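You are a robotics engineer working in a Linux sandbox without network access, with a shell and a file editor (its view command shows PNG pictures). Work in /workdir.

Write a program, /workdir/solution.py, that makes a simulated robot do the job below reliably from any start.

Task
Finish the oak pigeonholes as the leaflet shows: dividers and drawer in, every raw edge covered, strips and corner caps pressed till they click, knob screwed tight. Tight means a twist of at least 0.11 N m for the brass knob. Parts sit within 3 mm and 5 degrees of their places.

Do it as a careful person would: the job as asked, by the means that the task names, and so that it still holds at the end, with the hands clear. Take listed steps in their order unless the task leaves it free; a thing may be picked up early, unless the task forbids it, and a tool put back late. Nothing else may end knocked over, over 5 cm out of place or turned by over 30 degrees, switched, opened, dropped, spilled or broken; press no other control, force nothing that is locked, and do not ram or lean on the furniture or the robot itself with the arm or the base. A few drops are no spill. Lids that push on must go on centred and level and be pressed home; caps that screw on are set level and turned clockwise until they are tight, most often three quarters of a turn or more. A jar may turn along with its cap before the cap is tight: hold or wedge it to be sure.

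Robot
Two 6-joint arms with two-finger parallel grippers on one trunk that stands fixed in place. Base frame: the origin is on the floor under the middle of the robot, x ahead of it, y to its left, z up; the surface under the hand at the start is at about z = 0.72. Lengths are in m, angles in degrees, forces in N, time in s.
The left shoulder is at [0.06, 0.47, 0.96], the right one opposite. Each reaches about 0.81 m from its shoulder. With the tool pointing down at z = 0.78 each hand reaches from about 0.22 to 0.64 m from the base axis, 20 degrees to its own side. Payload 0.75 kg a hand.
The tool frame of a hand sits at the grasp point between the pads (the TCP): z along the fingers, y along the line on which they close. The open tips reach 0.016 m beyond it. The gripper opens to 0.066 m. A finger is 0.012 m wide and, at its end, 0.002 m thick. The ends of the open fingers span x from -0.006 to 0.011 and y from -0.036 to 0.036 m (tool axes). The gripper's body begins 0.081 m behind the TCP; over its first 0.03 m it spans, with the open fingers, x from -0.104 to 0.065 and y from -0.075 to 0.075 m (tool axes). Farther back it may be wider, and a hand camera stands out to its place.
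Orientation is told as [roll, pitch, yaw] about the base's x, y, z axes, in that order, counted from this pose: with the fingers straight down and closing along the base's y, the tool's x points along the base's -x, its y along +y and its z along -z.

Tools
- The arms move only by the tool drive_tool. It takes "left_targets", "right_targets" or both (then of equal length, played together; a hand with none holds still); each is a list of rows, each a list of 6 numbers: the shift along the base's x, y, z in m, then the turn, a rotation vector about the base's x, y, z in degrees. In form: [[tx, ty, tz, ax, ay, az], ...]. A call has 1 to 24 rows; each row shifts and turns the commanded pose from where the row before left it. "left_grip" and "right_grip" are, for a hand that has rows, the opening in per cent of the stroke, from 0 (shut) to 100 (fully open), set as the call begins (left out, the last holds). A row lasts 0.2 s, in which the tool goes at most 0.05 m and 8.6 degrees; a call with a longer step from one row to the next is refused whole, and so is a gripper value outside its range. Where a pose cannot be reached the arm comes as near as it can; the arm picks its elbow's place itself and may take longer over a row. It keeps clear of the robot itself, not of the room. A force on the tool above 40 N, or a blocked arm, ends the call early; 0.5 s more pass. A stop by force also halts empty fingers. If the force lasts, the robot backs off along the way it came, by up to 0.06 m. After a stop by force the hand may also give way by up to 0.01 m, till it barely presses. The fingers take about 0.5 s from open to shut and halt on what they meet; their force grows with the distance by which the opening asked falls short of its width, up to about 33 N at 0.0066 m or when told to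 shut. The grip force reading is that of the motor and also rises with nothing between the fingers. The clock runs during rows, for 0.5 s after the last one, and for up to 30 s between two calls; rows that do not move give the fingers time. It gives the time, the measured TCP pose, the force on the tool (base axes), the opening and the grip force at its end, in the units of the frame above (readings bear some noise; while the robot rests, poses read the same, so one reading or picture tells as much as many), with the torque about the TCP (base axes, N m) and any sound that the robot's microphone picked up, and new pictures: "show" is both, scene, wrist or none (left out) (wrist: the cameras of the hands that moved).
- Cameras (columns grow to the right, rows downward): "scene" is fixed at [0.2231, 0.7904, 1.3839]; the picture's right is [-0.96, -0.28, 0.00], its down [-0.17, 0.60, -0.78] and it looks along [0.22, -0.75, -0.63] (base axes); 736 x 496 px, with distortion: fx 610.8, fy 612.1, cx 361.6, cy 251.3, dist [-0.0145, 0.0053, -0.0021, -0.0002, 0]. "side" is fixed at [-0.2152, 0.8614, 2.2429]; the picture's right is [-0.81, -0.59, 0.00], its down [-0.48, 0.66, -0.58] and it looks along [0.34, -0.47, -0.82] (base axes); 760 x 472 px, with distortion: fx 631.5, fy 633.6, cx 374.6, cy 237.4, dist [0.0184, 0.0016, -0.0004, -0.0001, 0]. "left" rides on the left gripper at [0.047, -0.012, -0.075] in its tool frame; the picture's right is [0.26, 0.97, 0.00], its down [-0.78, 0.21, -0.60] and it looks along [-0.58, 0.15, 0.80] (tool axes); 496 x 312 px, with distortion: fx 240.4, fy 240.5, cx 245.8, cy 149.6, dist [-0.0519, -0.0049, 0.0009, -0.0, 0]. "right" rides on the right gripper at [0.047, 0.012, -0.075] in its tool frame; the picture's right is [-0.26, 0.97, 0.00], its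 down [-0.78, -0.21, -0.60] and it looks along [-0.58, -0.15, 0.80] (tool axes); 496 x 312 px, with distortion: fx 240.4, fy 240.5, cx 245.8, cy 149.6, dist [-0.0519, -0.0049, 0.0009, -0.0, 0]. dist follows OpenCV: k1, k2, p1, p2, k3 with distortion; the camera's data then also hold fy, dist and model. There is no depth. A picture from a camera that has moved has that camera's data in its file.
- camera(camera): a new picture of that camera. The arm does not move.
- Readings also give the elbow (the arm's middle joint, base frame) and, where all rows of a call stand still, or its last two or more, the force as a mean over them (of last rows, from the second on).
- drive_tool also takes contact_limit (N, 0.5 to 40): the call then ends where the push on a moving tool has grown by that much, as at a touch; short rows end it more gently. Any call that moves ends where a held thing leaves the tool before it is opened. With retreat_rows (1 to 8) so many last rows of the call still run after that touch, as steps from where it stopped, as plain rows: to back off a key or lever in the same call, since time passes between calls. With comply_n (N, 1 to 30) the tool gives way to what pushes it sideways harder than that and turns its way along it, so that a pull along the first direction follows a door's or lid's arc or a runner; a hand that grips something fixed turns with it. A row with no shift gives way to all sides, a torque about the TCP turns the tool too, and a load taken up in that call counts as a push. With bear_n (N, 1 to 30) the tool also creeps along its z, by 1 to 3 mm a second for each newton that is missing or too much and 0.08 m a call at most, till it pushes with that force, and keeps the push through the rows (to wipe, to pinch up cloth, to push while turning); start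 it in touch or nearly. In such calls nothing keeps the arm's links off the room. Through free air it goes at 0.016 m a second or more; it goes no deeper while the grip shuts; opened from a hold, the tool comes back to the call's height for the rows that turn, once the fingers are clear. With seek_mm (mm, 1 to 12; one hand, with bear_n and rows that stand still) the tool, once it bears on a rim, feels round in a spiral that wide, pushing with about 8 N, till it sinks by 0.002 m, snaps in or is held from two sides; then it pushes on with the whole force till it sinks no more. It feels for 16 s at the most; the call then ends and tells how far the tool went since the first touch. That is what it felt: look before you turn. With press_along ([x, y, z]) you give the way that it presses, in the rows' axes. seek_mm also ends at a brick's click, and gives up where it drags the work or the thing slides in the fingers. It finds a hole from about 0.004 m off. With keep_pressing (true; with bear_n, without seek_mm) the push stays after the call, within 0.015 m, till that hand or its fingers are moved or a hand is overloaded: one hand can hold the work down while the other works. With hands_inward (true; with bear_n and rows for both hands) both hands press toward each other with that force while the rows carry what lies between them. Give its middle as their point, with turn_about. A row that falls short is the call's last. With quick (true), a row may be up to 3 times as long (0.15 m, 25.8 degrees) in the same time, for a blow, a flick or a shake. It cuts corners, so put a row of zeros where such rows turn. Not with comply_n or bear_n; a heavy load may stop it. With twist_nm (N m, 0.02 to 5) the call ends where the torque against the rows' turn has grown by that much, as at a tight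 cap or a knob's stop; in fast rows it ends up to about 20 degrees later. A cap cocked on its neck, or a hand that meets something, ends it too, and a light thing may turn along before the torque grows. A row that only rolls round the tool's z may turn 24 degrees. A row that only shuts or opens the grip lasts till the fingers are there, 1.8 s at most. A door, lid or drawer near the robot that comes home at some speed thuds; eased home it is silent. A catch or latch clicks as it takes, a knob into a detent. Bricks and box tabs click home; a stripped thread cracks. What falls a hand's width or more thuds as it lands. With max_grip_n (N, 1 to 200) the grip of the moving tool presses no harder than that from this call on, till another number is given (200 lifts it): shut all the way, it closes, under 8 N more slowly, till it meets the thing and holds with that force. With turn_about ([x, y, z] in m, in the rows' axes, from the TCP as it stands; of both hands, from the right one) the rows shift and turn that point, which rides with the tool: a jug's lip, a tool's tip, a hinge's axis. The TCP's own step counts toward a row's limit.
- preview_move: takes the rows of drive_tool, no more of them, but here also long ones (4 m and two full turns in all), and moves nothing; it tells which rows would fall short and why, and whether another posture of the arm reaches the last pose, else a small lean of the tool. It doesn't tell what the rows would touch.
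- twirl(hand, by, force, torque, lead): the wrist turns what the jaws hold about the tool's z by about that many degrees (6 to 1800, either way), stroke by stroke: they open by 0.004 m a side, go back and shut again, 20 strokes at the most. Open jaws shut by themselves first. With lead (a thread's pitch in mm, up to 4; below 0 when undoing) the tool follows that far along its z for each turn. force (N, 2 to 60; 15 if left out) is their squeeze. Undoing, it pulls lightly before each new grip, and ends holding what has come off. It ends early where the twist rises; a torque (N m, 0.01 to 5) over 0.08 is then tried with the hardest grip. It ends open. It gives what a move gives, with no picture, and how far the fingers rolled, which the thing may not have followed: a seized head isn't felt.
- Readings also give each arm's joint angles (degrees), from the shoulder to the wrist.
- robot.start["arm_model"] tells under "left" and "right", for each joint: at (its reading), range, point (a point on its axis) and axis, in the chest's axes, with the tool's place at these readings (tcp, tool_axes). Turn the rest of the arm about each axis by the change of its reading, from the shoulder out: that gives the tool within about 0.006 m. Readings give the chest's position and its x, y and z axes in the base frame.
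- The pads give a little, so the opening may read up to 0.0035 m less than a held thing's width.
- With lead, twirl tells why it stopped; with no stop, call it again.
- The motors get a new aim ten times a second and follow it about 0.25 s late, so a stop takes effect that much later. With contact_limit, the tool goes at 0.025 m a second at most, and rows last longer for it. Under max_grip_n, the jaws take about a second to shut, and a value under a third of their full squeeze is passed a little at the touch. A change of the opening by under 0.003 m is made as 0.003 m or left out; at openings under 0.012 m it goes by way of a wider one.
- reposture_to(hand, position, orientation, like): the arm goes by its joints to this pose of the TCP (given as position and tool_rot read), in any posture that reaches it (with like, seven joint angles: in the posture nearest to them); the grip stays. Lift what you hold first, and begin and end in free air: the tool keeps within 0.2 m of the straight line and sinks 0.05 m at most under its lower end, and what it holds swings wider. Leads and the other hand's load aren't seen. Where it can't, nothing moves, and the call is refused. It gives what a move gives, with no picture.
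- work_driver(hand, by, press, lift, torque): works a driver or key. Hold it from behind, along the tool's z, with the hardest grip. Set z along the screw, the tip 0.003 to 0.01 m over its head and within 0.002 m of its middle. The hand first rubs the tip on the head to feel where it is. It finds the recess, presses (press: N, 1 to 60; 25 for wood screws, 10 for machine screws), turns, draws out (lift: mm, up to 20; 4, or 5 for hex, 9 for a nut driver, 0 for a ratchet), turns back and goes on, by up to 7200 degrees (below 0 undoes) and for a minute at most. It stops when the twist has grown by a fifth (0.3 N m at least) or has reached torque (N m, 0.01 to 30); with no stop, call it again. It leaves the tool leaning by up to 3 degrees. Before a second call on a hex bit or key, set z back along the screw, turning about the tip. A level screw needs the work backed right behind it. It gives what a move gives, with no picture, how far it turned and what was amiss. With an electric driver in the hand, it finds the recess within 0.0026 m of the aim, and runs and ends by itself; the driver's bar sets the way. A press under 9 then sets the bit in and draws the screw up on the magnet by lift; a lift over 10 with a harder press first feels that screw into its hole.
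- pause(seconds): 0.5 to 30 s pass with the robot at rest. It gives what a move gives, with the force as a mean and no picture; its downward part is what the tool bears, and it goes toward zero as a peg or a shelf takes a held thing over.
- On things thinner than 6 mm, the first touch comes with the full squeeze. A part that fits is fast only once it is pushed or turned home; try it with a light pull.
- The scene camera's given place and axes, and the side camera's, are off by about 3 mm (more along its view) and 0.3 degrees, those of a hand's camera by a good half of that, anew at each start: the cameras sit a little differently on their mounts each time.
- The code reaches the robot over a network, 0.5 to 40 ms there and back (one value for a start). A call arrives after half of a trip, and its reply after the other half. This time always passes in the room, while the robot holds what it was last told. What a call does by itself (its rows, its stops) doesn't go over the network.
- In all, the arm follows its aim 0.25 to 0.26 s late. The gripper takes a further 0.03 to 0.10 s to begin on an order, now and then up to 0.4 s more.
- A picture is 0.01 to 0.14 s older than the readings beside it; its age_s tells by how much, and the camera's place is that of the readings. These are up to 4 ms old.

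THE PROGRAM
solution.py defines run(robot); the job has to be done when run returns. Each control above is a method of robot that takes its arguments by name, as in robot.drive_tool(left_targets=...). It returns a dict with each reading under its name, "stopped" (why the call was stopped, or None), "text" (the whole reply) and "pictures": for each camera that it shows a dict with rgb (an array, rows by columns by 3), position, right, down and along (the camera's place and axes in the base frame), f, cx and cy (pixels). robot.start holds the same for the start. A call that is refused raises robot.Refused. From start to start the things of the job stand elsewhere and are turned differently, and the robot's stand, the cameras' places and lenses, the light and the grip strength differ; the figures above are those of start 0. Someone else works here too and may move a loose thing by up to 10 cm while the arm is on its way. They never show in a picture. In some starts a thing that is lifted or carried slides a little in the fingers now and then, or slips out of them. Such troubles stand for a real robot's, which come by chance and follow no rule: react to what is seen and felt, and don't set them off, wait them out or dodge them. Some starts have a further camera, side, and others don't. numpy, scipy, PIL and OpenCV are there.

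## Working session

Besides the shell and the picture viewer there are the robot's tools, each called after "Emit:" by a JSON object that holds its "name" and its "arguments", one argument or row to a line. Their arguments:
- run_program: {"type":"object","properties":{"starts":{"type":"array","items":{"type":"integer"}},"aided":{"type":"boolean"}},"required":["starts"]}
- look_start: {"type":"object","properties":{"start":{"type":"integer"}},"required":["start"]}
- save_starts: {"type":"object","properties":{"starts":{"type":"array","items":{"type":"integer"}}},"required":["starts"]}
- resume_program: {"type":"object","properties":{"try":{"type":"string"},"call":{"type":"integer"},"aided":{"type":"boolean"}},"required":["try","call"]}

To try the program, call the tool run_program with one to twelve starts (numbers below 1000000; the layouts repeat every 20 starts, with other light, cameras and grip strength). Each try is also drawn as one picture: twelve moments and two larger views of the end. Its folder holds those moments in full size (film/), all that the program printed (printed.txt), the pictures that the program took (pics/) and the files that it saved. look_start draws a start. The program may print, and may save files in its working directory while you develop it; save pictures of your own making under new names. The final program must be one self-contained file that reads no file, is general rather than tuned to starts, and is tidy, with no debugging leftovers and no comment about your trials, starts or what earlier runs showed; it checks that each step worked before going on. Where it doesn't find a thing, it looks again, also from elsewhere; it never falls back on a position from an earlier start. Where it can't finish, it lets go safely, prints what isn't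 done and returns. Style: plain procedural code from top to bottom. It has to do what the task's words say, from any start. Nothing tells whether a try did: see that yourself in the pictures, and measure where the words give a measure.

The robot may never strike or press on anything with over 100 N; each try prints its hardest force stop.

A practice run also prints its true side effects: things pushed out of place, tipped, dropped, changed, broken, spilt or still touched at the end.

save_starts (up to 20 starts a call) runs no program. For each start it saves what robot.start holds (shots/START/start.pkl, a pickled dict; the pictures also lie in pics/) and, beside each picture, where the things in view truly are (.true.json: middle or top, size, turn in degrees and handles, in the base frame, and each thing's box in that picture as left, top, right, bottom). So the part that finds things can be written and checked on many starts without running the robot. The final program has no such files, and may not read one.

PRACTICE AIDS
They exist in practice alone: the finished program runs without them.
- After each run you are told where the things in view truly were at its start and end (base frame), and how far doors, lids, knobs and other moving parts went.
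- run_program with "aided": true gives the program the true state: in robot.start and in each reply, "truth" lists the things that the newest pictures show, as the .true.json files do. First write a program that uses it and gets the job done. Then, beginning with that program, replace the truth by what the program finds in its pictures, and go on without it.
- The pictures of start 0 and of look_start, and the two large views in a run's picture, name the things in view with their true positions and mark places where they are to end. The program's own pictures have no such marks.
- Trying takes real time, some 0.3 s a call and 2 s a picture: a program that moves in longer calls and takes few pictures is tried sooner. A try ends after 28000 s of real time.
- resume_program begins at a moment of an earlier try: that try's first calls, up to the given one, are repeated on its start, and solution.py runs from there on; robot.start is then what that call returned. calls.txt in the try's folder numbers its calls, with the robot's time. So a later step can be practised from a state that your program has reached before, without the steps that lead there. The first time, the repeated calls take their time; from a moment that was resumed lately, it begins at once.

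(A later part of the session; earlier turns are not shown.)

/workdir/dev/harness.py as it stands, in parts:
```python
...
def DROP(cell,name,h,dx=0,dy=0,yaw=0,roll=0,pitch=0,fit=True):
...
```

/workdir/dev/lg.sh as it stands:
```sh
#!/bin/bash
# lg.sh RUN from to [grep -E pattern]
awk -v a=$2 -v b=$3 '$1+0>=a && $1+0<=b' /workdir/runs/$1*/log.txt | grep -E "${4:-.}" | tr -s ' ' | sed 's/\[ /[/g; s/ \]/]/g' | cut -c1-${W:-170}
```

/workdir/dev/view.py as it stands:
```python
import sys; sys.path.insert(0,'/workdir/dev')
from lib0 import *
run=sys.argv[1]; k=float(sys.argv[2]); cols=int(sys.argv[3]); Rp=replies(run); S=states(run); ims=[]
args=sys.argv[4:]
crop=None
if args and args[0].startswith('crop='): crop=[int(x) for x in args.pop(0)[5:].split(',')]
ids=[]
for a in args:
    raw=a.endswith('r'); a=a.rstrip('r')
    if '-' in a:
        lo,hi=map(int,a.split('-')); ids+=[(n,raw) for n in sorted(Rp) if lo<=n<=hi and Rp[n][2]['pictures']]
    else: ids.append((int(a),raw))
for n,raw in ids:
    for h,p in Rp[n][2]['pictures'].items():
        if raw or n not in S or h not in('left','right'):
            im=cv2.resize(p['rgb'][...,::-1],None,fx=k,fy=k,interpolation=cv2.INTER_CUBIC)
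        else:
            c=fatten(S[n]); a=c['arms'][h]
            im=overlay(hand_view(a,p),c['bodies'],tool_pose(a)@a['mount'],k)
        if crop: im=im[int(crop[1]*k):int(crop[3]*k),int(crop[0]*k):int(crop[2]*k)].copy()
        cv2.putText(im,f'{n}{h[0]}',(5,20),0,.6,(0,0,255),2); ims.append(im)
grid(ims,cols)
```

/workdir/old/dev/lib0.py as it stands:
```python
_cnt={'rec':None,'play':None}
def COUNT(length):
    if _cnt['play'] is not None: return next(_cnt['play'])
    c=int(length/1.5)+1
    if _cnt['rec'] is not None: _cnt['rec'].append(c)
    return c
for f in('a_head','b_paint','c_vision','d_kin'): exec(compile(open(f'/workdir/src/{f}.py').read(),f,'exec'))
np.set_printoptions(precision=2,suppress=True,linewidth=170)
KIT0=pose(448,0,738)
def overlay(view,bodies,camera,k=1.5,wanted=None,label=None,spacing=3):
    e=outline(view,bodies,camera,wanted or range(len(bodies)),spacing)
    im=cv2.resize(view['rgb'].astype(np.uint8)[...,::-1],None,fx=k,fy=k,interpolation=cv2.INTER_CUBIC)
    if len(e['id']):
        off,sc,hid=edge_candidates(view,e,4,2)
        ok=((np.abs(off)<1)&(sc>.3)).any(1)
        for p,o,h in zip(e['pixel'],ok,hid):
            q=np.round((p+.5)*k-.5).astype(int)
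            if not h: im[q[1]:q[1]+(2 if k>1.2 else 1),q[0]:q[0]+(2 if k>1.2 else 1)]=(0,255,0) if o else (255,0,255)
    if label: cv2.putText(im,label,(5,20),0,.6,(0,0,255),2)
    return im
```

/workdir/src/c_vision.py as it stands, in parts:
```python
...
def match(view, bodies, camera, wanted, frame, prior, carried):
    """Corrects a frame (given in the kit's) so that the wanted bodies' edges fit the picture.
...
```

View /workdir/tmp/m1.png

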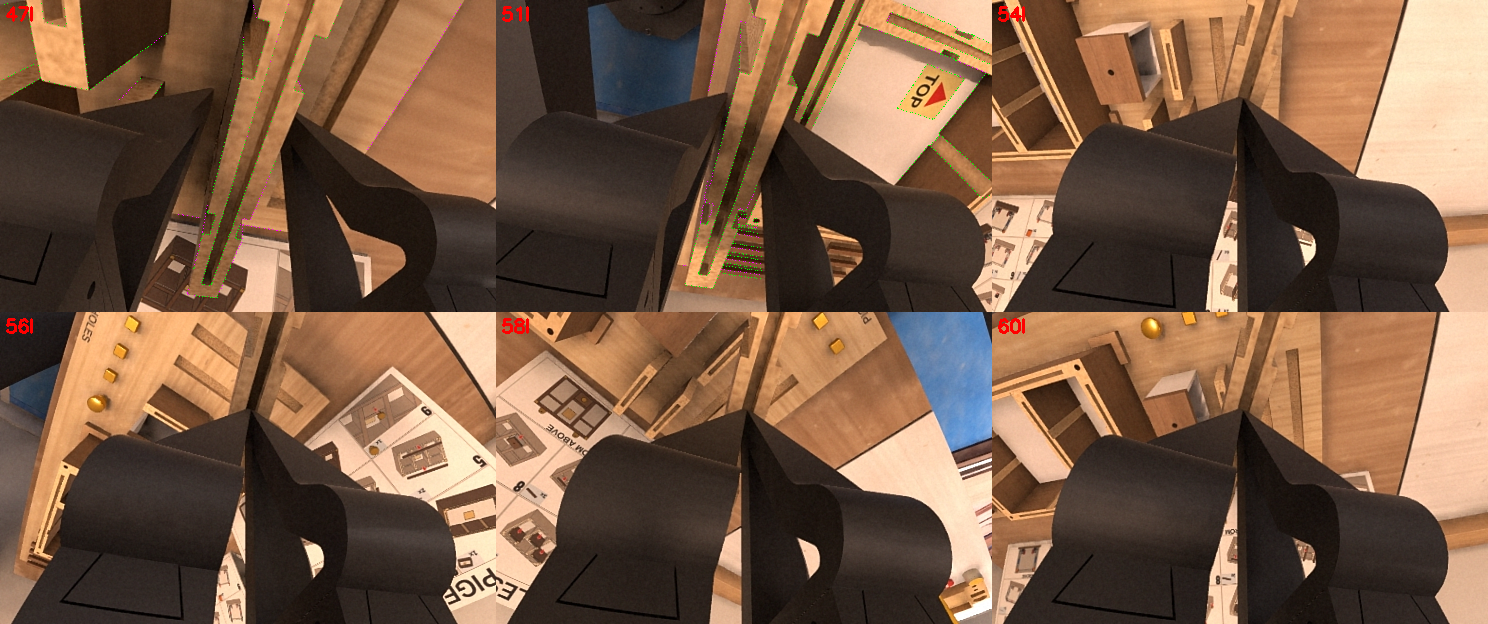

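```bash
cd /workdir; cat src/b_shapes.py; grep -l "left the tool" runs/*/calls.txt runs/*/log.txt 2>/dev/null | cut -d/ -f2 | sort -u | tr '\n' ' '
```

```text
# ---------------------------------------------------------------- the drawing of the kit

TABLE_TOP = 720.0
RIM = 90.0
STRIP_HEAD = 8.0
SIDES = [(s, t) for s in (-1, 1) for t in (-1, 1)]


def carcass_shape():
    groove, slot, cuts = [RAW_SIDE, RAW_SIDE, WHITE], [SLOT] * 3, []
    for s, t in SIDES:
        cuts.append(((s * 94, t * 47.5 - 8.5, 6), (s * 97, t * 47.5 + 8.5, RIM), groove))
        cuts.append(((t * 32 - 6.5, s * 134.45, 6), (t * 32 + 6.5, s * 137.45, RIM), groove))
    for s in (-1, 1):
        cuts.append(((s * 102 - 2.5, -122.5, RIM - 9), (s * 102 + 2.5, 122.5, RIM), slot))
        cuts.append(((-82, s * 142.45 - 2.5, RIM - 9), (82, s * 142.45 + 2.5, RIM), slot))
    hollow = ((-94, -134.45, 6), (94, 134.45, RIM), [OAK, OAK, WHITE])
    walls = [((s * x, s * y, 0), (s * 110, s * 150.45, RIM)) for s in (-1, 1) for x, y in ((94, -150), (-110, 134.45))]
    return make_shape([block((-110, -150.45, 0), (110, 150.45, RIM), [OAK, OAK, RAW], cuts + [hollow] + cuts[:8]),
                       block((25, -25, 6), (75, 25, 6.1), [LABEL] * 3)],
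                      [drum((s * 102, t * 142.45, RIM), 3.4, 0, [HOLE] * 2) for s, t in SIDES], walls)


def divider_shape(length, thickness, slot, grooved):
    y = thickness / 2
    cuts = [((t * 32 - 6.5, s * y, -84), (t * 32 + 6.5, s * (y - 3), 0), [RAW_SIDE] * 3) for s, t in SIDES if grooved]
    cuts.append(((-slot / 2, -2.5, -9), (slot / 2, 2.5, 0), [SLOT] * 3))
    return make_shape([block((-length / 2, -y, -84), (length / 2, y, 0), [RAW_SIDE, OAK, RAW], cuts)])


def strip_shape(length, width):
    paints = [STRIP_SIDE, STRIP_SIDE, STRIP]
    return make_shape([block((-length / 2, -width / 2, -STRIP_HEAD), (length / 2, width / 2, 0), paints, radius=1.0),
                       block((12 - length / 2, -2, -14), (length / 2 - 12, 2, -STRIP_HEAD), paints)])


def cap_shape():
    return make_shape([block((-8, -8, -10), (8, 8, 0), [BRASS_SIDE, BRASS_SIDE, BRASS], radius=1.7)],
                      [drum((0, 0, -10), 3, 8, [BRASS_SIDE] * 2)])


def drawer_shape():
    hollow = ((-34.5, -23, -88), (34.5, 27, -16), [INSIDE] * 3)
    return make_shape([block((-38.5, -27, -12), (38.5, 27, 0), [OAK, OAK, FRONT], radius=0.5),
                       block((-38.4, -26.9, -92), (38.4, 26.9, -12), [GREY] * 3, [hollow])],
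                      [drum((0, 0, 0), 3.2, 0, [HOLE] * 2)])


def knob_shape():
    return make_shape([], [drum((0, 0, 0), 12, 10.5, [BRASS_SIDE, BRASS], 1.0),
                           drum((0, 0, -10.5), 5, 9, [BRASS_SIDE] * 2), drum((0, 0, -19.5), 8, 2, [BRASS_SIDE] * 2),
                           drum((0, 0, -21.5), 2.7, 9, [GREY] * 2)])


def board_shape(parts):
    blocks = [block((-175, -430, -18), (175, 430, 0), [BOARD_SIDE, BOARD_SIDE, BOARD]),
              block((-180, -3000, -40), (3000, 3000, -18), [TABLE] * 3)]
    for s, t in SIDES:
        corner = (s * 122.8, t * 163.2, 0)
        blocks.append(block(corner, (s * 81.4, t * 151.9, 12), [RAW_SIDE, RAW_SIDE, BRACKET]))
        blocks.append(block(corner, (s * 111.5, t * 121.8, 12), [RAW_SIDE, RAW_SIDE, BRACKET]))
    for part in parts:
        if part["kind"] == "strip":
            middle, half = part["nest"][:3, 3] * (1, 1, 0), part["foot"][0] / 2
            slot = (middle + (-half - 1, -2.6, 0.5), middle + (half + 1, 2.6, 8), [REST] * 3)
            blocks.append(block(middle - (half + 5, 5.1, 0), middle + (half + 5, 5.1, 8), [REST, REST, BOARD], [slot]))
    holes = [drum(part["nest"][:3, 3] * (1, 1, 0), 3.4, 0, [HOLE] * 2) for part in parts
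             if part["kind"] in ("cap", "knob")]
    return make_shape(blocks, holes)


def kit_parts():
    """The parts in the leaflet's order.

    A part's origin is the middle of its top and its length lies along x.  Its
    foot (length, width, depth under the top) is what goes into the carcass,
    its nest is where it is packed and its home is where it belongs.
    """
    parts = {}

    def add(name, kind, size, foot, shape, nest, home):
        parts[name] = {"name": name, "kind": kind, "size": size, "foot": foot, "shape": shape, "nest": nest,
                       "home": home, **HANDLING[kind]}

    upright, short = divider_shape(192.8, 16, 164, True), divider_shape(83.7, 12, 55, False)
    for name, y, home in (("left upright", 390, 47.5), ("right upright", 340, -47.5)):
        add(name, "divider", (192.8, 16), (192.8, 16, 84), upright, pose(50, y, 72), pose(0, home, RIM))
    for name, nest, home in (("middle divider", (105, 290), (-32, 0)), ("right divider", (105, 240), (32, -94.95)),
                             ("left divider", (-5, 290), (32, 94.95))):
        add(name, "divider", (83.7, 12), (83.7, 12, 84), short, pose(*nest, 72), pose(*home, RIM, 90))
    for corner, nest, s, t in (("far right", 390, 1, -1), ("far left", 306, 1, 1), ("near left", 264, -1, 1),
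                               ("near right", 348, -1, -1)):
        add(corner + " cap", "cap", (16, 16), (0, 6, 18), cap_shape(), pose(-115, nest, 10), pose(s * 102, t * 142.45, RIM + 10))
    top = RIM + STRIP_HEAD
    for i, (wall, s) in enumerate({"far": 1, "near": -1}.items()):
        add(wall + " strip", "strip", (268, 16), (244, 4, 14), strip_shape(268, 16), pose(-5, -244 + 39 * i, 16),
            pose(s * 102, 0, top, 90))
    for wall, nest, y in (("right wall", -400, -142.45), ("left wall", -283, 142.45), ("left upright", -322, 47.5),
                          ("right upright", -361, -47.5)):
        add(wall + " strip", "strip", (187, 16), (163, 4, 14), strip_shape(187, 16), pose(-55, nest, 16), pose(0, y, top))
    for i, divider in enumerate(["right divider", "left divider", "middle divider"]):
        add(divider + " strip", "strip", (78, 12), (54, 4, 14), strip_shape(78, 12), pose(110, -283 - 39 * i, 16),
            parts[divider]["home"] @ pose(z=STRIP_HEAD))
    add("drawer", "drawer", (77, 54), (76.8, 53.8, 92), drawer_shape(), pose(-10, 225, 92), pose(-66, 0, top, -90))
    add("knob", "knob", (24, 24), (0, 5.5, 30.5), knob_shape(), pose(-115, 215, 21.5), pose(-66, 0, top + 21.5))
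    return parts


def kit_bodies(parts):
    """The shapes of the kit as it is packed, with their poses."""
    bodies = {"board": (board_shape(parts.values()), pose()), "carcass": (carcass_shape(), pose())}
    bodies.update({name: (part["shape"], part["nest"]) for name, part in parts.items()})
    return bodies


# How each kind of part is handled.
#   depths, alongs, yaws: how far below its top, where along its length and which ways round it may be gripped
#   turns: which ways round it may sit
#   travel, loose: how deep its foot goes in, and how far of that it is simply lowered
#   entered: from what depths on it counts as having found its hole, and as being in it
#   dip, roll: how it is tilted as it enters (mm from end to end, degrees)
#   short: how far from the end and from the side of the hole its leading corner comes down
#   entry: that corner's way in; each stage is x, y (None: still short), z, the shares of dip and roll, and the push
MIDDLING = np.linspace(-0.24, 0.24, 9)
PANEL_ENTRY = [(None, None, -2.5, 1, 1, (0, 0, 0)), (1.2, None, -2.5, 1, 1, (0.4, 0, 0)),
               (1.2, None, -3, 0, 1, (0.4, 0, -0.5)), (0.8, 0.8, -3.5, 0, 1, (0, 0.6, -0.5)),
               (0, 0.2, -5, 0, 0, (0, 0, -1.3))]
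STRIP_ENTRY = [(None, None, -2, 1, 1, (0, 0, -2)), (None, 1, -3.8, 1, 1, (0, 1, -3)),
               (None, 0.5, -5.6, 1, 0, (0, 0.6, -3)), (None, -1.2, -5.6, 1, 0, (0, -0.8, -3)),
               (2, 0.3, -5.6, 0.8, 0, (1.4, 0, -3)), (1.5, 0, -5.4, 0, 0, (1.2, 0, -3))]
CAP_ENTRY = [(None, None, -1.5, 1, 1, (0, 0, -1)), (None, 0.8, -2.5, 0, 1, (0, 0.6, -1.5)),
             (0, 0.2, -5, 0, 0, (0, 0, -1.3))]
KNOB_ENTRY = [(None, None, -1.2, 1, 1, (0, 0, -1)), (None, 0.8, -2.2, 0, 1, (0, 0.6, -1.5)),
              (0, 0.2, -2.5, 0, 0, (0, 0, -1.3))]
HANDLING = {
    "divider": {"depths": (36, 29, 22), "alongs": MIDDLING, "yaws": (0, 180), "turns": (0, 180), "travel": 84,
                "loose": 84, "entered": (3.5, 6.6), "dip": 7, "roll": 20, "short": (2.5, 3), "entry": PANEL_ENTRY},
    "cap": {"depths": (7.7,), "alongs": (0,), "yaws": (0, 90, 180, 270), "turns": (0, 90, 180, 270), "travel": 8,
            "loose": 7, "entered": (2, 4.2), "dip": 0, "roll": 20, "short": (0, 1.4), "entry": CAP_ENTRY},
    "strip": {"depths": (6.4,), "alongs": (0, 0.04, -0.04, 0.08, -0.08), "yaws": (0, 180), "turns": (0, 180), "travel": 6,
              "loose": 5.4, "dip": 9, "roll": 20, "short": (7, 2.2), "entry": STRIP_ENTRY},
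    "drawer": {"depths": (28,), "alongs": (0,), "yaws": (0, 180), "turns": (0,), "travel": 92,
               "loose": 62, "entered": (3.5, 6.6), "dip": 7, "roll": 6, "short": (3, 3), "entry": PANEL_ENTRY},
    "knob": {"depths": (9,), "alongs": (0,), "yaws": range(0, 360, 45), "turns": range(0, 360, 45), "travel": 9,
             "loose": 3, "entered": (-0.3, 0.3), "dip": 0, "roll": 18, "short": (0, 1), "entry": KNOB_ENTRY},
}
CLICKING, SMALL = ("cap", "strip"), ("cap", "strip", "knob")
019_start15 021_start27 021_start31 022_start31 029_start35 029_start38 034_start46 034_start49 035_start51 038_start54 040_start66 041_start86 042_start101 042_start93 042_start94 042_start98 042_start99 
```

```bash
cd /workdir; for d in runs/0[2-4]*; do n=$(grep -c "^[0-9]* grip " $d/log.txt 2>/dev/null); s=$(grep -c SLID $d/log.txt 2>/dev/null); l=$(grep "left the tool" $d/log.txt 2>/dev/null | cut -d' ' -f1 | tr '\n' ','); echo "$(basename $d) lifts=$n slid=$s left=$l"; done | awk '{split($2,a,"="); if (a[2]>=10) print}'
```

```text
021_start26 lifts=26 slid=3 left=
021_start27 lifts=16 slid=2 left=386,<run_path>.Trouble:,
021_start30 lifts=26 slid=0 left=
021_start31 lifts=18 slid=1 left=443,<run_path>.Trouble:,
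021_start33 lifts=26 slid=8 left=
029_start35 lifts=30 slid=1 left=665,
029_start37 lifts=25 slid=3 left=
029_start38 lifts=22 slid=2 left=610,
029_start39 lifts=26 slid=0 left=
029_start40 lifts=25 slid=0 left=
029_start41 lifts=25 slid=0 left=
034_start42 lifts=25 slid=1 left=
034_start43 lifts=25 slid=1 left=
034_start44 lifts=25 slid=1 left=
034_start45 lifts=21 slid=3 left=
034_start46 lifts=18 slid=2 left=399,
034_start47 lifts=26 slid=3 left=
034_start48 lifts=25 slid=0 left=
034_start49 lifts=25 slid=0 left=724,
040_start69 lifts=10 slid=0 left=
041_start78 lifts=25 slid=3 left=
041_start79 lifts=24 slid=1 left=
041_start80 lifts=25 slid=0 left=
041_start81 lifts=25 slid=0 left=
041_start82 lifts=25 slid=1 left=
041_start83 lifts=29 slid=1 left=
041_start84 lifts=26 slid=1 left=
041_start85 lifts=25 slid=1 left=
041_start86 lifts=14 slid=2 left=324,
041_start87 lifts=25 slid=1 left=
041_start88 lifts=25 slid=1 left=
041_start89 lifts=25 slid=2 left=
042_start100 lifts=29 slid=0 left=
042_start90 lifts=30 slid=2 left=
042_start91 lifts=27 slid=0 left=
042_start92 lifts=30 slid=0 left=
042_start93 lifts=34 slid=1 left=505,
042_start95 lifts=30 slid=0 left=
042_start96 lifts=28 slid=2 left=
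042_start97 lifts=28 slid=0 left=
042_start98 lifts=39 slid=3 left=987,
042_start99 lifts=32 slid=2 left=505,
```

View /workdir/runs/042_start101/film.png

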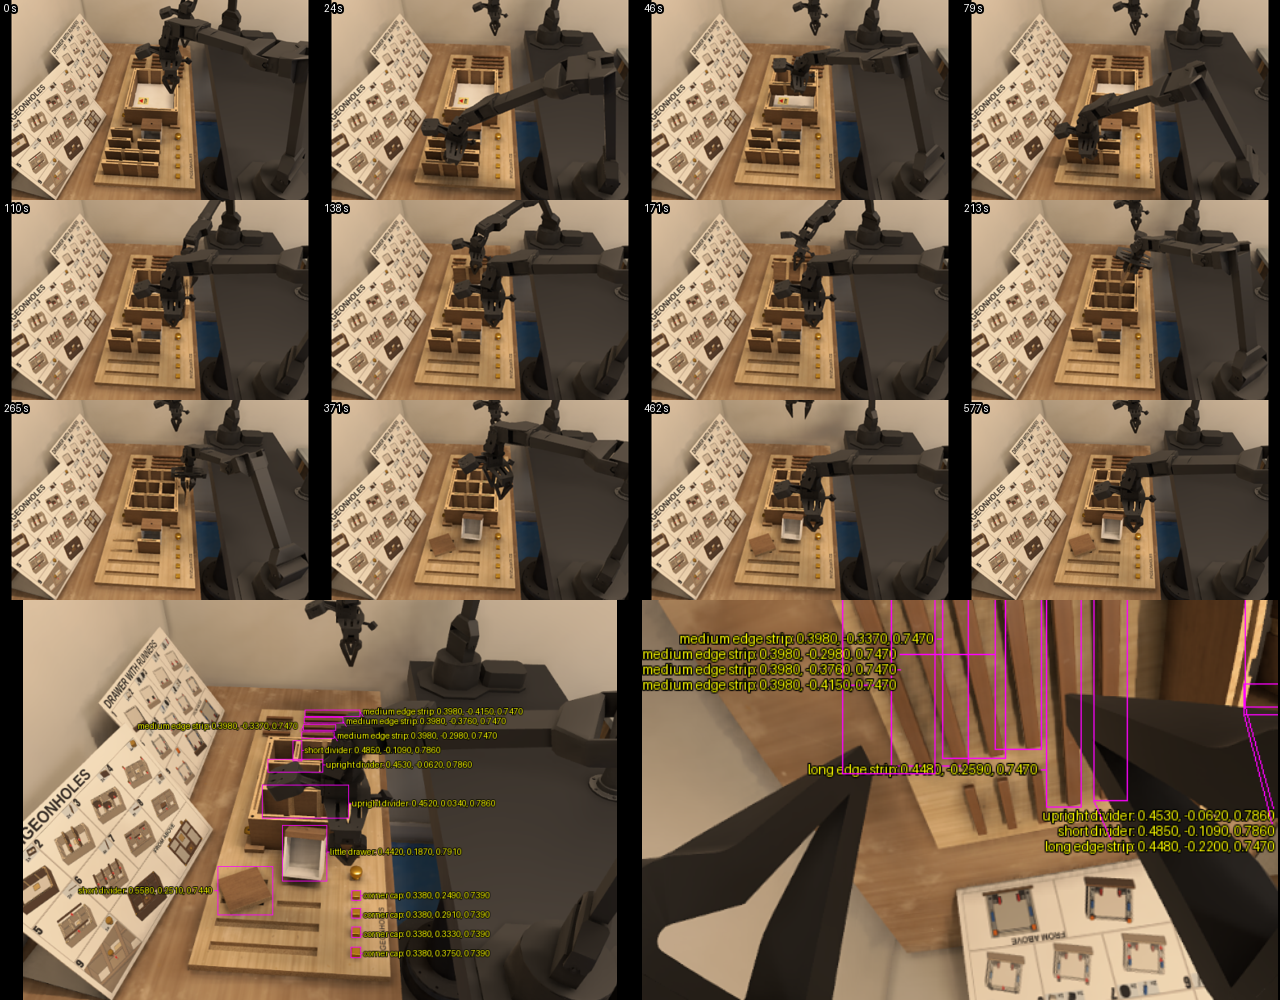

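```bash
cd /workdir; cat > tmp/s1.py <<'E'
import glob,re,os
for d in sorted(glob.glob('/workdir/runs/0*')):
    if not os.path.exists(d+'/log.txt'): continue
    part=None; out=[]; n=0
    for l in open(d+'/log.txt'):
        m=re.match(r'(\d+) grip (.*?) [\d.]+ of',l)
        if m: part=m.group(2); n+=1; at=int(m.group(1))
        if 'SLID' in l:
            v=l.split('| far')[1]; v=[float(x) for x in re.findall(r'-?\d+\.\d*',v)[:6]]
            out.append(f'{n}:{part} +{int(l.split()[0])-at} slid z{v[2]:.0f} p{v[4]:.0f}')
        if 'left the tool' in l and '***' in l: out.append(f'{n}:{part} +{int(l.split()[0])-at} DROP')
    if out and int(os.path.basename(d)[:3])>=19: print(os.path.basename(d),n,'; '.join(out))
E
python3 tmp/s1.py
```

```text
Traceback (most recent call last):
  File "/workdir/tmp/s1.py", line 10, in <module>
    out.append(f'{n}:{part} +{int(l.split()[0])-at} slid z{v[2]:.0f} p{v[4]:.0f}')
                                                ^^
NameError: name 'at' is not defined
```

```bash
cd /workdir; sed -i 's/part=None; out=\[\]; n=0/part=None; out=[]; n=0; at=0/' tmp/s1.py; python3 tmp/s1.py
```

```text
019_start14 0 0:None +200 slid z-0 p-3
019_start15 0 0:None +195 slid z-0 p-1; 0:None +213 slid z0 p-4; 0:None +220 slid z1 p-1; 0:None +358 DROP; 0:None +371 DROP
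019_start16 0 0:None +153 slid z0 p-3; 0:None +173 slid z1 p-4
019_start17 0 0:None +179 slid z-0 p1; 0:None +202 slid z1 p3
019_start18 0 0:None +165 slid z1 p-5
019_start19 0 0:None +307 slid z-0 p3; 0:None +331 slid z-1 p0
020_start20 0 0:None +163 slid z-1 p-3; 0:None +216 slid z-1 p-4; 0:None +228 slid z0 p-3
020_start21 0 0:None +167 slid z-1 p-4; 0:None +184 slid z0 p-3; 0:None +196 slid z0 p-2
020_start22 0 0:None +89 slid z1 p-2; 0:None +151 slid z-1 p-6
020_start25 0 0:None +161 slid z-1 p-1
021_start26 0 0:None +479 slid z-2 p-1; 0:None +581 slid z-2 p-0; 0:None +612 slid z-2 p1
021_start27 0 0:None +95 slid z5 p1; 0:None +206 slid z1 p0; 0:None +386 DROP
021_start31 0 0:None +209 slid z2 p-0; 0:None +443 DROP
021_start33 0 0:None +206 slid z1 p-0; 0:None +227 slid z-1 p-1; 0:None +414 slid z1 p-0; 0:None +442 slid z-1 p0; 0:None +488 slid z-0 p-1; 0:None +647 slid z-2 p-0; 0:None +649 slid z2 p-1; 0:None +721 slid z-2 p1
022_start31 0 0:None +443 DROP
025_start31 0 0:None +474 slid z-3 p-1; 0:None +598 slid z-3 p2; 0:None +606 slid z3 p-0; 0:None +620 slid z1 p-1; 0:None +626 slid z-3 p0; 0:None +646 slid z2 p0; 0:None +652 slid z3 p1; 0:None +657 slid z-3 p1
026_start29 0 0:None +122 slid z1 p-12; 0:None +139 slid z-0 p-14
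029_start35 0 0:None +87 slid z0 p11; 0:None +665 DROP
029_start36 0 0:None +57 slid z18 p-0; 0:None +88 slid z1 p7; 0:None +203 slid z11 p-9; 0:None +205 slid z5 p-4
029_start37 0 0:None +31 slid z3 p-0; 0:None +135 slid z4 p0; 0:None +153 slid z4 p1
029_start38 0 0:None +34 slid z0 p-7; 0:None +67 slid z4 p-0; 0:None +610 DROP
031_start34 0 0:None +217 slid z1 p-7
032_start35 0 0:None +668 slid z6 p-9
034_start42 0 0:None +133 slid z14 p-1
034_start43 0 0:None +93 slid z0 p12
034_start44 0 0:None +228 slid z0 p6
034_start45 0 0:None +92 slid z-1 p9; 0:None +103 slid z1 p8; 0:None +610 slid z1 p-2
034_start46 0 0:None +150 slid z5 p1; 0:None +399 DROP; 0:None +437 slid z0 p1
034_start47 0 0:None +103 slid z4 p1; 0:None +199 slid z19 p-1; 0:None +417 slid z3 p-0
034_start49 0 0:None +724 DROP
035_start51 9 2:right wall strip +4 DROP
038_start54 5 2:far right cap +14 DROP
040_start66 6 3:far strip +2 DROP
041_start78 25 7:left divider +3 slid z8 p9; 19:right upright strip +3 slid z-1 p0; 24:drawer +3 slid z5 p1
041_start79 24 19:left upright strip +5 slid z2 p-2
041_start82 25 25:knob +3 slid z-2 p0
041_start83 29 20:left wall strip +19 slid z4 p-2
041_start84 26 26:knob +3 slid z-2 p-0
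041_start85 25 17:left wall strip +5 slid z1 p-0
041_start86 14 2:right upright +3 slid z7 p-0; 12:near right cap +3 slid z1 p5; 13:far strip +2 DROP
041_start87 25 6:right divider +14 slid z0 p3
041_start88 25 3:right upright +24 slid z0 p13
041_start89 25 12:near right cap +13 slid z2 p1; 13:far strip +4 slid z5 p1
042_start101 7 3:right upright +27 slid z1 p8; 7:left divider +2 DROP
042_start90 30 1:left upright +17 slid z0 p-5; 18:right wall strip +18 slid z-0 p-0
042_start93 34 17:near strip +20 DROP; 26:right upright strip +3 slid z11 p-0
042_start94 2 2:right upright +3 slid z5 p-0; 2:right upright +4 DROP
042_start96 28 3:right upright +24 slid z0 p12; 28:knob +3 slid z-2 p-0
042_start98 39 3:right upright +3 slid z6 p-0; 4:middle divider +3 slid z7 p2; 4:middle divider +59 slid z3 p7; 30:right upright strip +2 DROP
042_start99 32 16:near right cap +2 DROP; 31:drawer +3 slid z12 p3; 31:drawer +41 slid z-6 p-1
```

```bash
cd /workdir; cat runs/042_start98/printed.txt | cut -c1-200; grep -nE "CHECK|TROUBLE|\*\*\*|PLAN|LAY|fallen|meet| grip |taken|offered" runs/042_start98/log.txt | cut -d: -f2- | awk '$1>=975' | tr -s ' ' | cut -c1-200 | head -120
```

```text
Looking for the far left cap afresh, as it was dropped on purpose.
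Looking for the left upright strip afresh, as it was dropped on purpose.
Looking for the right upright strip afresh, as it was dropped on purpose.
Looking for the right upright strip afresh, as the right upright strip slipped out of the right hand.
FAIL right upright strip t home")
<run_path>.Trouble: the right upright strip doesn't get home

The pigeonholes are finished.
976 fallen right upright strip [ 90.23 -481.58 -18.23] [ 179.85 0.02 -177.46] 0.28 8
976 == CHECK found right upright strip clock 2216.5 real 4006 cpu 491
976 == CHECK staged right upright strip clock 2216.5 real 4006 cpu 491
976 PLAN right upright strip ('right', 0, 0, -36, 3.8) 3.32 None None
985 grip right upright strip 14.8 of 16.0 [-0.03 0.11 0.23 -0.05 0.03 -0.08]
986 LAY DOWN right upright strip [ 90. -480. -18. -0. -180. 0.]
987 *** drive_tool ['stopped in row 4 (right hand): the held thing left the tool; the commanded pose is now the measured one']
987 TROUBLE the right upright strip slipped out of the right hand
1010 fallen right upright strip [ 101.03 -481.11 -18.28] [ -0.02 -0.01 177.72] 0.3 7
1010 == CHECK found right upright strip clock 2327.5 real 4143 cpu 528
1010 PLAN right upright strip ('right', 180, 0, 36, 3.8) 3.31 None None
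1017 grip right upright strip 14.8 of 16.0 [ 0.36 -0.38 0.23 -0.04 0.03 0.15]
1018 LAY DOWN right upright strip [ 90. -480. -18. -180. -0. -0.]
1049 fallen right upright strip [ 89.11 -479.88 -18.22] [ 0.07 -0.02 177.54] 0.28 8
1049 == CHECK found right upright strip clock 2448.6 real 4289 cpu 563
1049 == CHECK staged right upright strip clock 2448.6 real 4289 cpu 563
1049 PLAN right upright strip ('right', 180, 0, 36, 3.8) 3.32 None None
1057 grip right upright strip 14.8 of 16.0 [ 1.6 0.08 0.06 0.13 -0.48 -0.22]
1058 LAY DOWN right upright strip [ 90. -480. -18. -180. -0. -0.]
1089 fallen right upright strip [ 90.12 -480.42 -18.35] [ 179.7 -0. -178.22] 0.3 8
1089 == CHECK found right upright strip clock 2568.9 real 4435 cpu 601
1089 == CHECK staged right upright strip clock 2568.9 real 4435 cpu 601
1089 PLAN right upright strip ('right', 0, 0, -36, 3.8) 3.31 None None
1097 grip right upright strip 14.8 of 16.0 [ 1.69 0.04 0.06 0.18 -0.11 -0.02]
1098 LAY DOWN right upright strip [ 90. -480. -18. -0. -180. 0.]
1129 fallen right upright strip [ 91.27 -481.06 -18.26] [ 179.57 0.08 -178.31] 0.29 7
1129 == CHECK found right upright strip clock 2691.1 real 4584 cpu 635
1129 == CHECK staged right upright strip clock 2691.1 real 4584 cpu 635
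1129 == CHECK failed right upright strip clock 2691.1 real 4584 cpu 635
1133 == CHECK right upright strip clock 2722.5 real 4608 cpu 635
1133 PLAN right divider strip ('right', 6.4, 0, 5, 0, 0) 0.21 ('right', 6.4, 0, 5, 0, 0) True
1143 grip right divider strip 10.8 of 12 [-0.69 -0.79 -1.75 -0.22 0.11 -0.27]
1161 *** drive_tool ['heard: snap']
1162 *** drive_tool ['heard: pop']
1163 *** drive_tool ['heard: snap']
1164 == CHECK right divider strip clock 2770.4 real 4702 cpu 639
1164 PLAN left divider strip ('right', 6.4, 0, 10, 0, 0) 4.05 ('right', 6.4, 0, 10, 0, 0) False
1172 grip left divider strip 10.8 of 12 [ 0.16 0.25 0.26 0.07 0.22 -0.19]
1189 == CHECK staged left divider strip clock 2813.6 real 4780 cpu 642
1189 PLAN left divider strip ('left', 6.4, 180, 20, 0, 0) 0.76 ('left', 6.4, 180, 20, 0, 0) True
1197 grip left divider strip 10.8 of 12 [-0.53 -0.13 -0.36 0.01 -0.03 -0.24]
1215 *** drive_tool ['heard: snap']
1218 == CHECK left divider strip clock 2864.2 real 4876 cpu 649
1218 PLAN middle divider strip ('right', 6.4, 0, 10, 0, 0) 0.29 ('right', 6.4, 0, 10, 0, 0) True
1227 grip middle divider strip 10.8 of 12 [ 0.31 0.02 -0.81 0.07 0.11 -0.07]
1245 *** drive_tool ['heard: snap']
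1248 == CHECK middle divider strip clock 2914.5 real 4971 cpu 653
1248 PLAN drawer ('left', 28, 0, 20, 0, 0) 0.62 ('left', 28, 0, 20, 0, 0) True
1256 grip drawer 52.0 of 54 [ 0.26 0.57 -0.82 -0.08 -0.05 -0.09]
1281 == CHECK drawer clock 2970.0 real 5064 cpu 659
1281 PLAN knob ('left', 9, 315, 15, 0, 0) 0.26 ('left', 9, 315, 15, 0, 0) True
1289 grip knob 23.2 of 24 [ 0.86 -1.67 0.75 -0.23 -0.09 -0.5 ]
1302 == CHECK knob clock 3008.4 real 5122 cpu 668
1387 *** drive_tool ['stopped in row 16 (right hand): the torque grew by the amount asked; the commanded pose is now the measured one']
```

```bash
cd /workdir; cat tmp/k5.py; cat runs/042_start97/printed.txt | cut -c1-200; grep -nE "CHECK (failed|found|staged|dropped)|TROUBLE|\*\*\*.*stopped|PLAN PUSH|LAY|fallen|meet|taken|offered" runs/042_start97/log.txt | cut -d: -f2- | tr -s ' ' | cut -c1-200 | head -70
```

```text
job=run; _insert=insert; _fit=fit_part; TODO={}
def insert(cell,arm,part,plan):
    name=part['name']
    if name in TODO and cell['bodies'][name][1][2,3]<60:
        h,step=TODO.pop(name)
        T=raised(tool_pose(arm),h-20); move(cell,arm,T,shifted(T,step))
        arm['held']=None; set_grip(cell,arm,66); CHECK(cell,'dropped '+name)
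        raise Slipped('it was dropped on purpose')
    return _insert(cell,arm,part,plan)
def fit_part(cell,part):
    try: _fit(cell,part)
    except Exception:
        NOTE('FAILED',traceback.format_exc()); print('FAIL',part['name'],traceback.format_exc()[-70:]); CHECK(cell,'failed '+part['name'])
        if part['kind']=='divider': raise
        for hand,arm in cell['arms'].items():
            let_go(cell,arm); travel(cell,arm,PARKED[hand])
def run(robot):
    r=np.random.default_rng(START()); P=kit_parts(); k=START()%12
    cap=['far right cap','knob','far left cap','near left cap','knob','near right cap'][(k+k//6)%6]
    s1=['far strip','near strip','left upright strip','near strip','far strip','right divider strip'][k%6]
    s2=['left wall strip','right wall strip','right upright strip','left divider strip','middle divider strip','left wall strip','right wall strip'][k%7]
    TODO[cap]=r.uniform(80,130),(r.uniform(0,10),r.uniform(-20,5),0,r.uniform(-15,15),r.uniform(-10,10),r.uniform(-20,20))
    for s in s1,s2: TODO[s]=r.uniform(70,130),(r.uniform(-15,5),r.uniform(-8,18),0,r.uniform(-15,15),r.uniform(-6,6),r.uniform(-6,6))
    job(Proxy(robot))
Looking for the near strip afresh, as it was dropped on purpose.
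Trying anew, as the left hand doesn't get hold of the near strip.
FAIL near strip }")
<run_path>.Trouble: the right arm can't reach [ -26. -479.    2.]

Looking for the right wall strip afresh, as it was dropped on purpose.
Looking for the knob afresh, as it was dropped on purpose.
Looking for the knob afresh, as the knob is nowhere to be seen.
Looking for the knob afresh, as the knob is nowhere to be seen.
FAIL knob where to be seen")
<run_path>.Trouble: the knob is nowhere to be seen

Stopped: the knob is not on the drawer. Not done: near strip, knob, tightening the knob.
58 == CHECK staged right upright clock 97.2 real 266 cpu 15
150 == CHECK staged right divider clock 248.9 real 617 cpu 29
234 == CHECK staged far right cap clock 398.1 real 990 cpu 45
364 == CHECK dropped near strip clock 614.0 real 1495 cpu 62
364 TROUBLE it was dropped on purpose
385 fallen near strip [ -18.76 -174.16 0.32] [178.32 0.02 174.99] 0.59 7
385 == CHECK found near strip clock 674.3 real 1617 cpu 99
396 meet 4.76 [-60. 0. 250. -73.74 -4.63 -13.39]
401 offered [ 1.43 -0.46 0.77 -0.15 -2.49 -0.62] 56 63
403 offered [ 1.08 -0.74 0.78 0.09 -2.22 0.06] 66 71
408 taken over 0.0 [ 1.32 -0.25 0.21 0.13 -0.27 0.06]
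411 offered [-0.59 0.36 -0.48 -0.11 1.55 -0.21] 51 54
413 offered [ 0.64 0.01 0.53 0. -1.6 0.17] 66 71
416 taken over 0.0 [-0.51 -0.27 1.29 -0.25 0.13 0.15]
419 LAY DOWN near strip [ 90. -480. -17.56 -0. -179.93 4.93]
425 == CHECK failed near strip clock 775.3 real 1775 cpu 113
440 == CHECK dropped right wall strip clock 798.4 real 1805 cpu 115
440 TROUBLE it was dropped on purpose
463 fallen right wall strip [ -63.6 -459.3 -18.14] [ 5. -0.1 177.84] 0.19 7
486 fallen right wall strip [ -63.35 -459.2 -18.31] [-175.02 0.04 -178.3 ] 0.19 7
509 fallen right wall strip [ -63.61 -459.25 -18.26] [ 5.02 -0.02 177.66] 0.22 7
509 == CHECK found right wall strip clock 1063.4 real 2186 cpu 220
520 meet 4.42 [-60. 0. 250. -78.56 -96.96 -52.19]
524 offered [-0.02 -1.23 -1. -0.14 -2.46 -0.16] 60 63
526 offered [ 0. -0.4 -0.11 0.01 0.47 -0.28] 32 39
529 taken over 14.8 [ 0.12 -1.1 0.18 -0.08 0.34 0.01]
549 == CHECK staged right wall strip clock 1166.5 real 2349 cpu 233
611 == CHECK staged left wall strip clock 1267.5 real 2537 cpu 242
757 == CHECK staged left divider strip clock 1506.8 real 2992 cpu 261
862 == CHECK dropped knob clock 1682.0 real 3297 cpu 280
862 TROUBLE it was dropped on purpose
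907 TROUBLE the knob is nowhere to be seen
953 TROUBLE the knob is nowhere to be seen
999 == CHECK failed knob clock 2068.9 real 3721 cpu 352
1009 == CHECK failed clock 2089.4 real 3742 cpu 354
```

```bash
cd /workdir; W=200 dev/lg.sh 042_start97 385 426; python3 dev/view.py 042_start97 1 3 396 398 401 403 405 413 && cp tmp/m.png tmp/m1.png
```

```text
385 hand right [0.09 -0.5 1.29 -0.18 0.11 -0.01] 268 287 
385 fits -0.610:172 -0.578:-48 -0.574:-49 -0.563:66 -0.550:-169 -0.536:-73 -0.535:54 -0.522:-156
385 fits -0.623:175 -0.623:176 -0.573:-48 -0.572:-48 -0.559:64 -0.557:63 -0.532:-74
385 fits -0.629:175 -0.629:176 -0.575:-49
385 fallen near strip [-18.76 -174.16 0.32] [178.32 0.02 174.99] 0.59 7
385 == CHECK found near strip clock 674.3 real 1617 cpu 99
385 PLAN near strip ('right', 0, -15, 115, 0) 3.86 ('left', 6.4, 0, 5, 0, 180) True
386 move right [-0.28 0.78 0.17 0.11 0.17 -0.27]
387 hand right [-0.11 -0.17 -0.64 -0.01 0.09 -0.02] 718 737 
387 shows near strip 0.68
387 see drawer [0. 0. 0. 0. 0. 0.] 0 0
388 move right [-0.08 0.73 -0.75 0.19 0.17 0.24]
389 hand right [0.09 -0.05 0.57 -0. -0. -0.07] 392 407 
389 shows near strip 0.68
389 see drawer [0. 0. 0. 0. 0. 0.] 0 0
390 move right [1.28 -1.29 -0.34 -0.49 -0.16 0.06]
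391 hand right [0. -0.31 0.41 -0.09 -0.04 0.02] 265 287 
392 move right [-0.22 1.53 -0.7 0.17 0.15 0.08]
393 grip near strip 14.8 of 16.0 [0.01 0.03 -0.16 -0.12 0.06 0.21]
394 move right [-1.24 -2.18 -1.23 -0.51 0.08 0.02]
395 move right [0.27 -0.73 0.2 -0.09 0.07 -0.26]
396 hand right [-0.29 -0.05 -0.75 -0.01 0.06 0.12] 675 707 
396 held [-0.41 -0.18 1.22 1.26 -0.06 0.66] 78 85 | far [-0.79 -0.32 2.51 1.5 -0.33 0.59] 79 86 
396 meet 4.76 [-60. 0. 250. -73.74 -4.63 -13.39]
398 move right [1.73 1.5 1.38 -0.16 -0.15 0.09]
399 hand right [-0.16 -0.31 -0.29 0.12 0.02 -0.06] 79 93 
399 held [-0.6 0.35 0.28 3.45 -0.03 2.75] 53 96 | far [-0.83 0.19 1.26 2.02 0.4 3.24] 51 94 
400 move left [0.51 -1.02 -1.48 0.15 -0.11 0.01]
401 hand left [-0.9 -1.64 0.86 -0.05 0.1 0.17] 721 740 
401 offered [1.43 -0.46 0.77 -0.15 -2.49 -0.62] 56 63
402 move left [0.17 0.06 -1.21 -0.13 0.2 -0.05]
403 hand left [0.04 0.71 -0.64 -0.02 0.05 0.] 697 723 
403 offered [1.08 -0.74 0.78 0.09 -2.22 0.06] 66 71
404 move left [-1.25 1.14 -0.37 0.17 0.22 0.03]
405 hand left [-0.16 0.16 -0.31 0.07 -0.05 -0.02] 640 655 
406 move left [0.91 -0.25 0.53 -0.08 0.02 -0.08]
407 move left [1.41 -0.34 1.02 -0.07 -0.08 0.22]
408 taken over 0.0 [1.32 -0.25 0.21 0.13 -0.27 0.06]
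410 move left [-1.22 -1.82 -1.43 0.18 -0.12 0.11]
411 hand left [-0.11 -0.78 1.01 -0.1 0.06 0.08] 690 706 
411 offered [-0.59 0.36 -0.48 -0.11 1.55 -0.21] 51 54
412 move left [0.46 1.31 0.78 -0.13 -0.29 -0.13]
413 hand left [-0.06 0.53 -0.71 0.02 0.01 0.] 694 715 
413 offered [0.64 0.01 0.53 0. -1.6 0.17] 66 71
414 move left [-1. 0.16 -0.13 0.08 -0.04 0.07]
415 hand left [-0.06 0.28 -0.37 0.06 -0.04 0.01] 636 648 
416 taken over 0.0 [-0.51 -0.27 1.29 -0.25 0.13 0.15]
418 move left [-0.38 -1. -1.32 -0.02 0.49 -0.28]
419 move left [-0.7 1.79 0.84 -0.31 -0.21 -0.1]
419 LAY DOWN near strip [90. -480. -17.56 -0. -179.93 4.93]
421 move right [-1.02 -0.47 0.68 0.23 0.03 0.09]
422 hand right [0.49 0.47 0.28 0.02 -0.1 -0.03] 147 180 
422 held [0.39 0.07 0.4 3.26 -0.06 2.84] 55 97 | far [-0.83 -0.78 4.6 2.54 -1.31 2.79] 65 99 
423 move right [-1.07 0. -0.58 -0.19 0.49 -0.01]
424 hand right [-0.19 -0.09 0.19 -0.01 0.02 -0.01] 44 80 
424 held [-0.44 0.25 -0.11 0.93 -0.24 0.35] 51 89 | far [-0.6 -0.74 4.79 0.92 -1.76 3.11] 60 99 
425 move right [-0.39 -0.25 0.47 0.31 0.02 -0.05]
425 FAILED Traceback (most recent call last):
425 == CHECK failed near strip clock 775.3 real 1775 cpu 113
```

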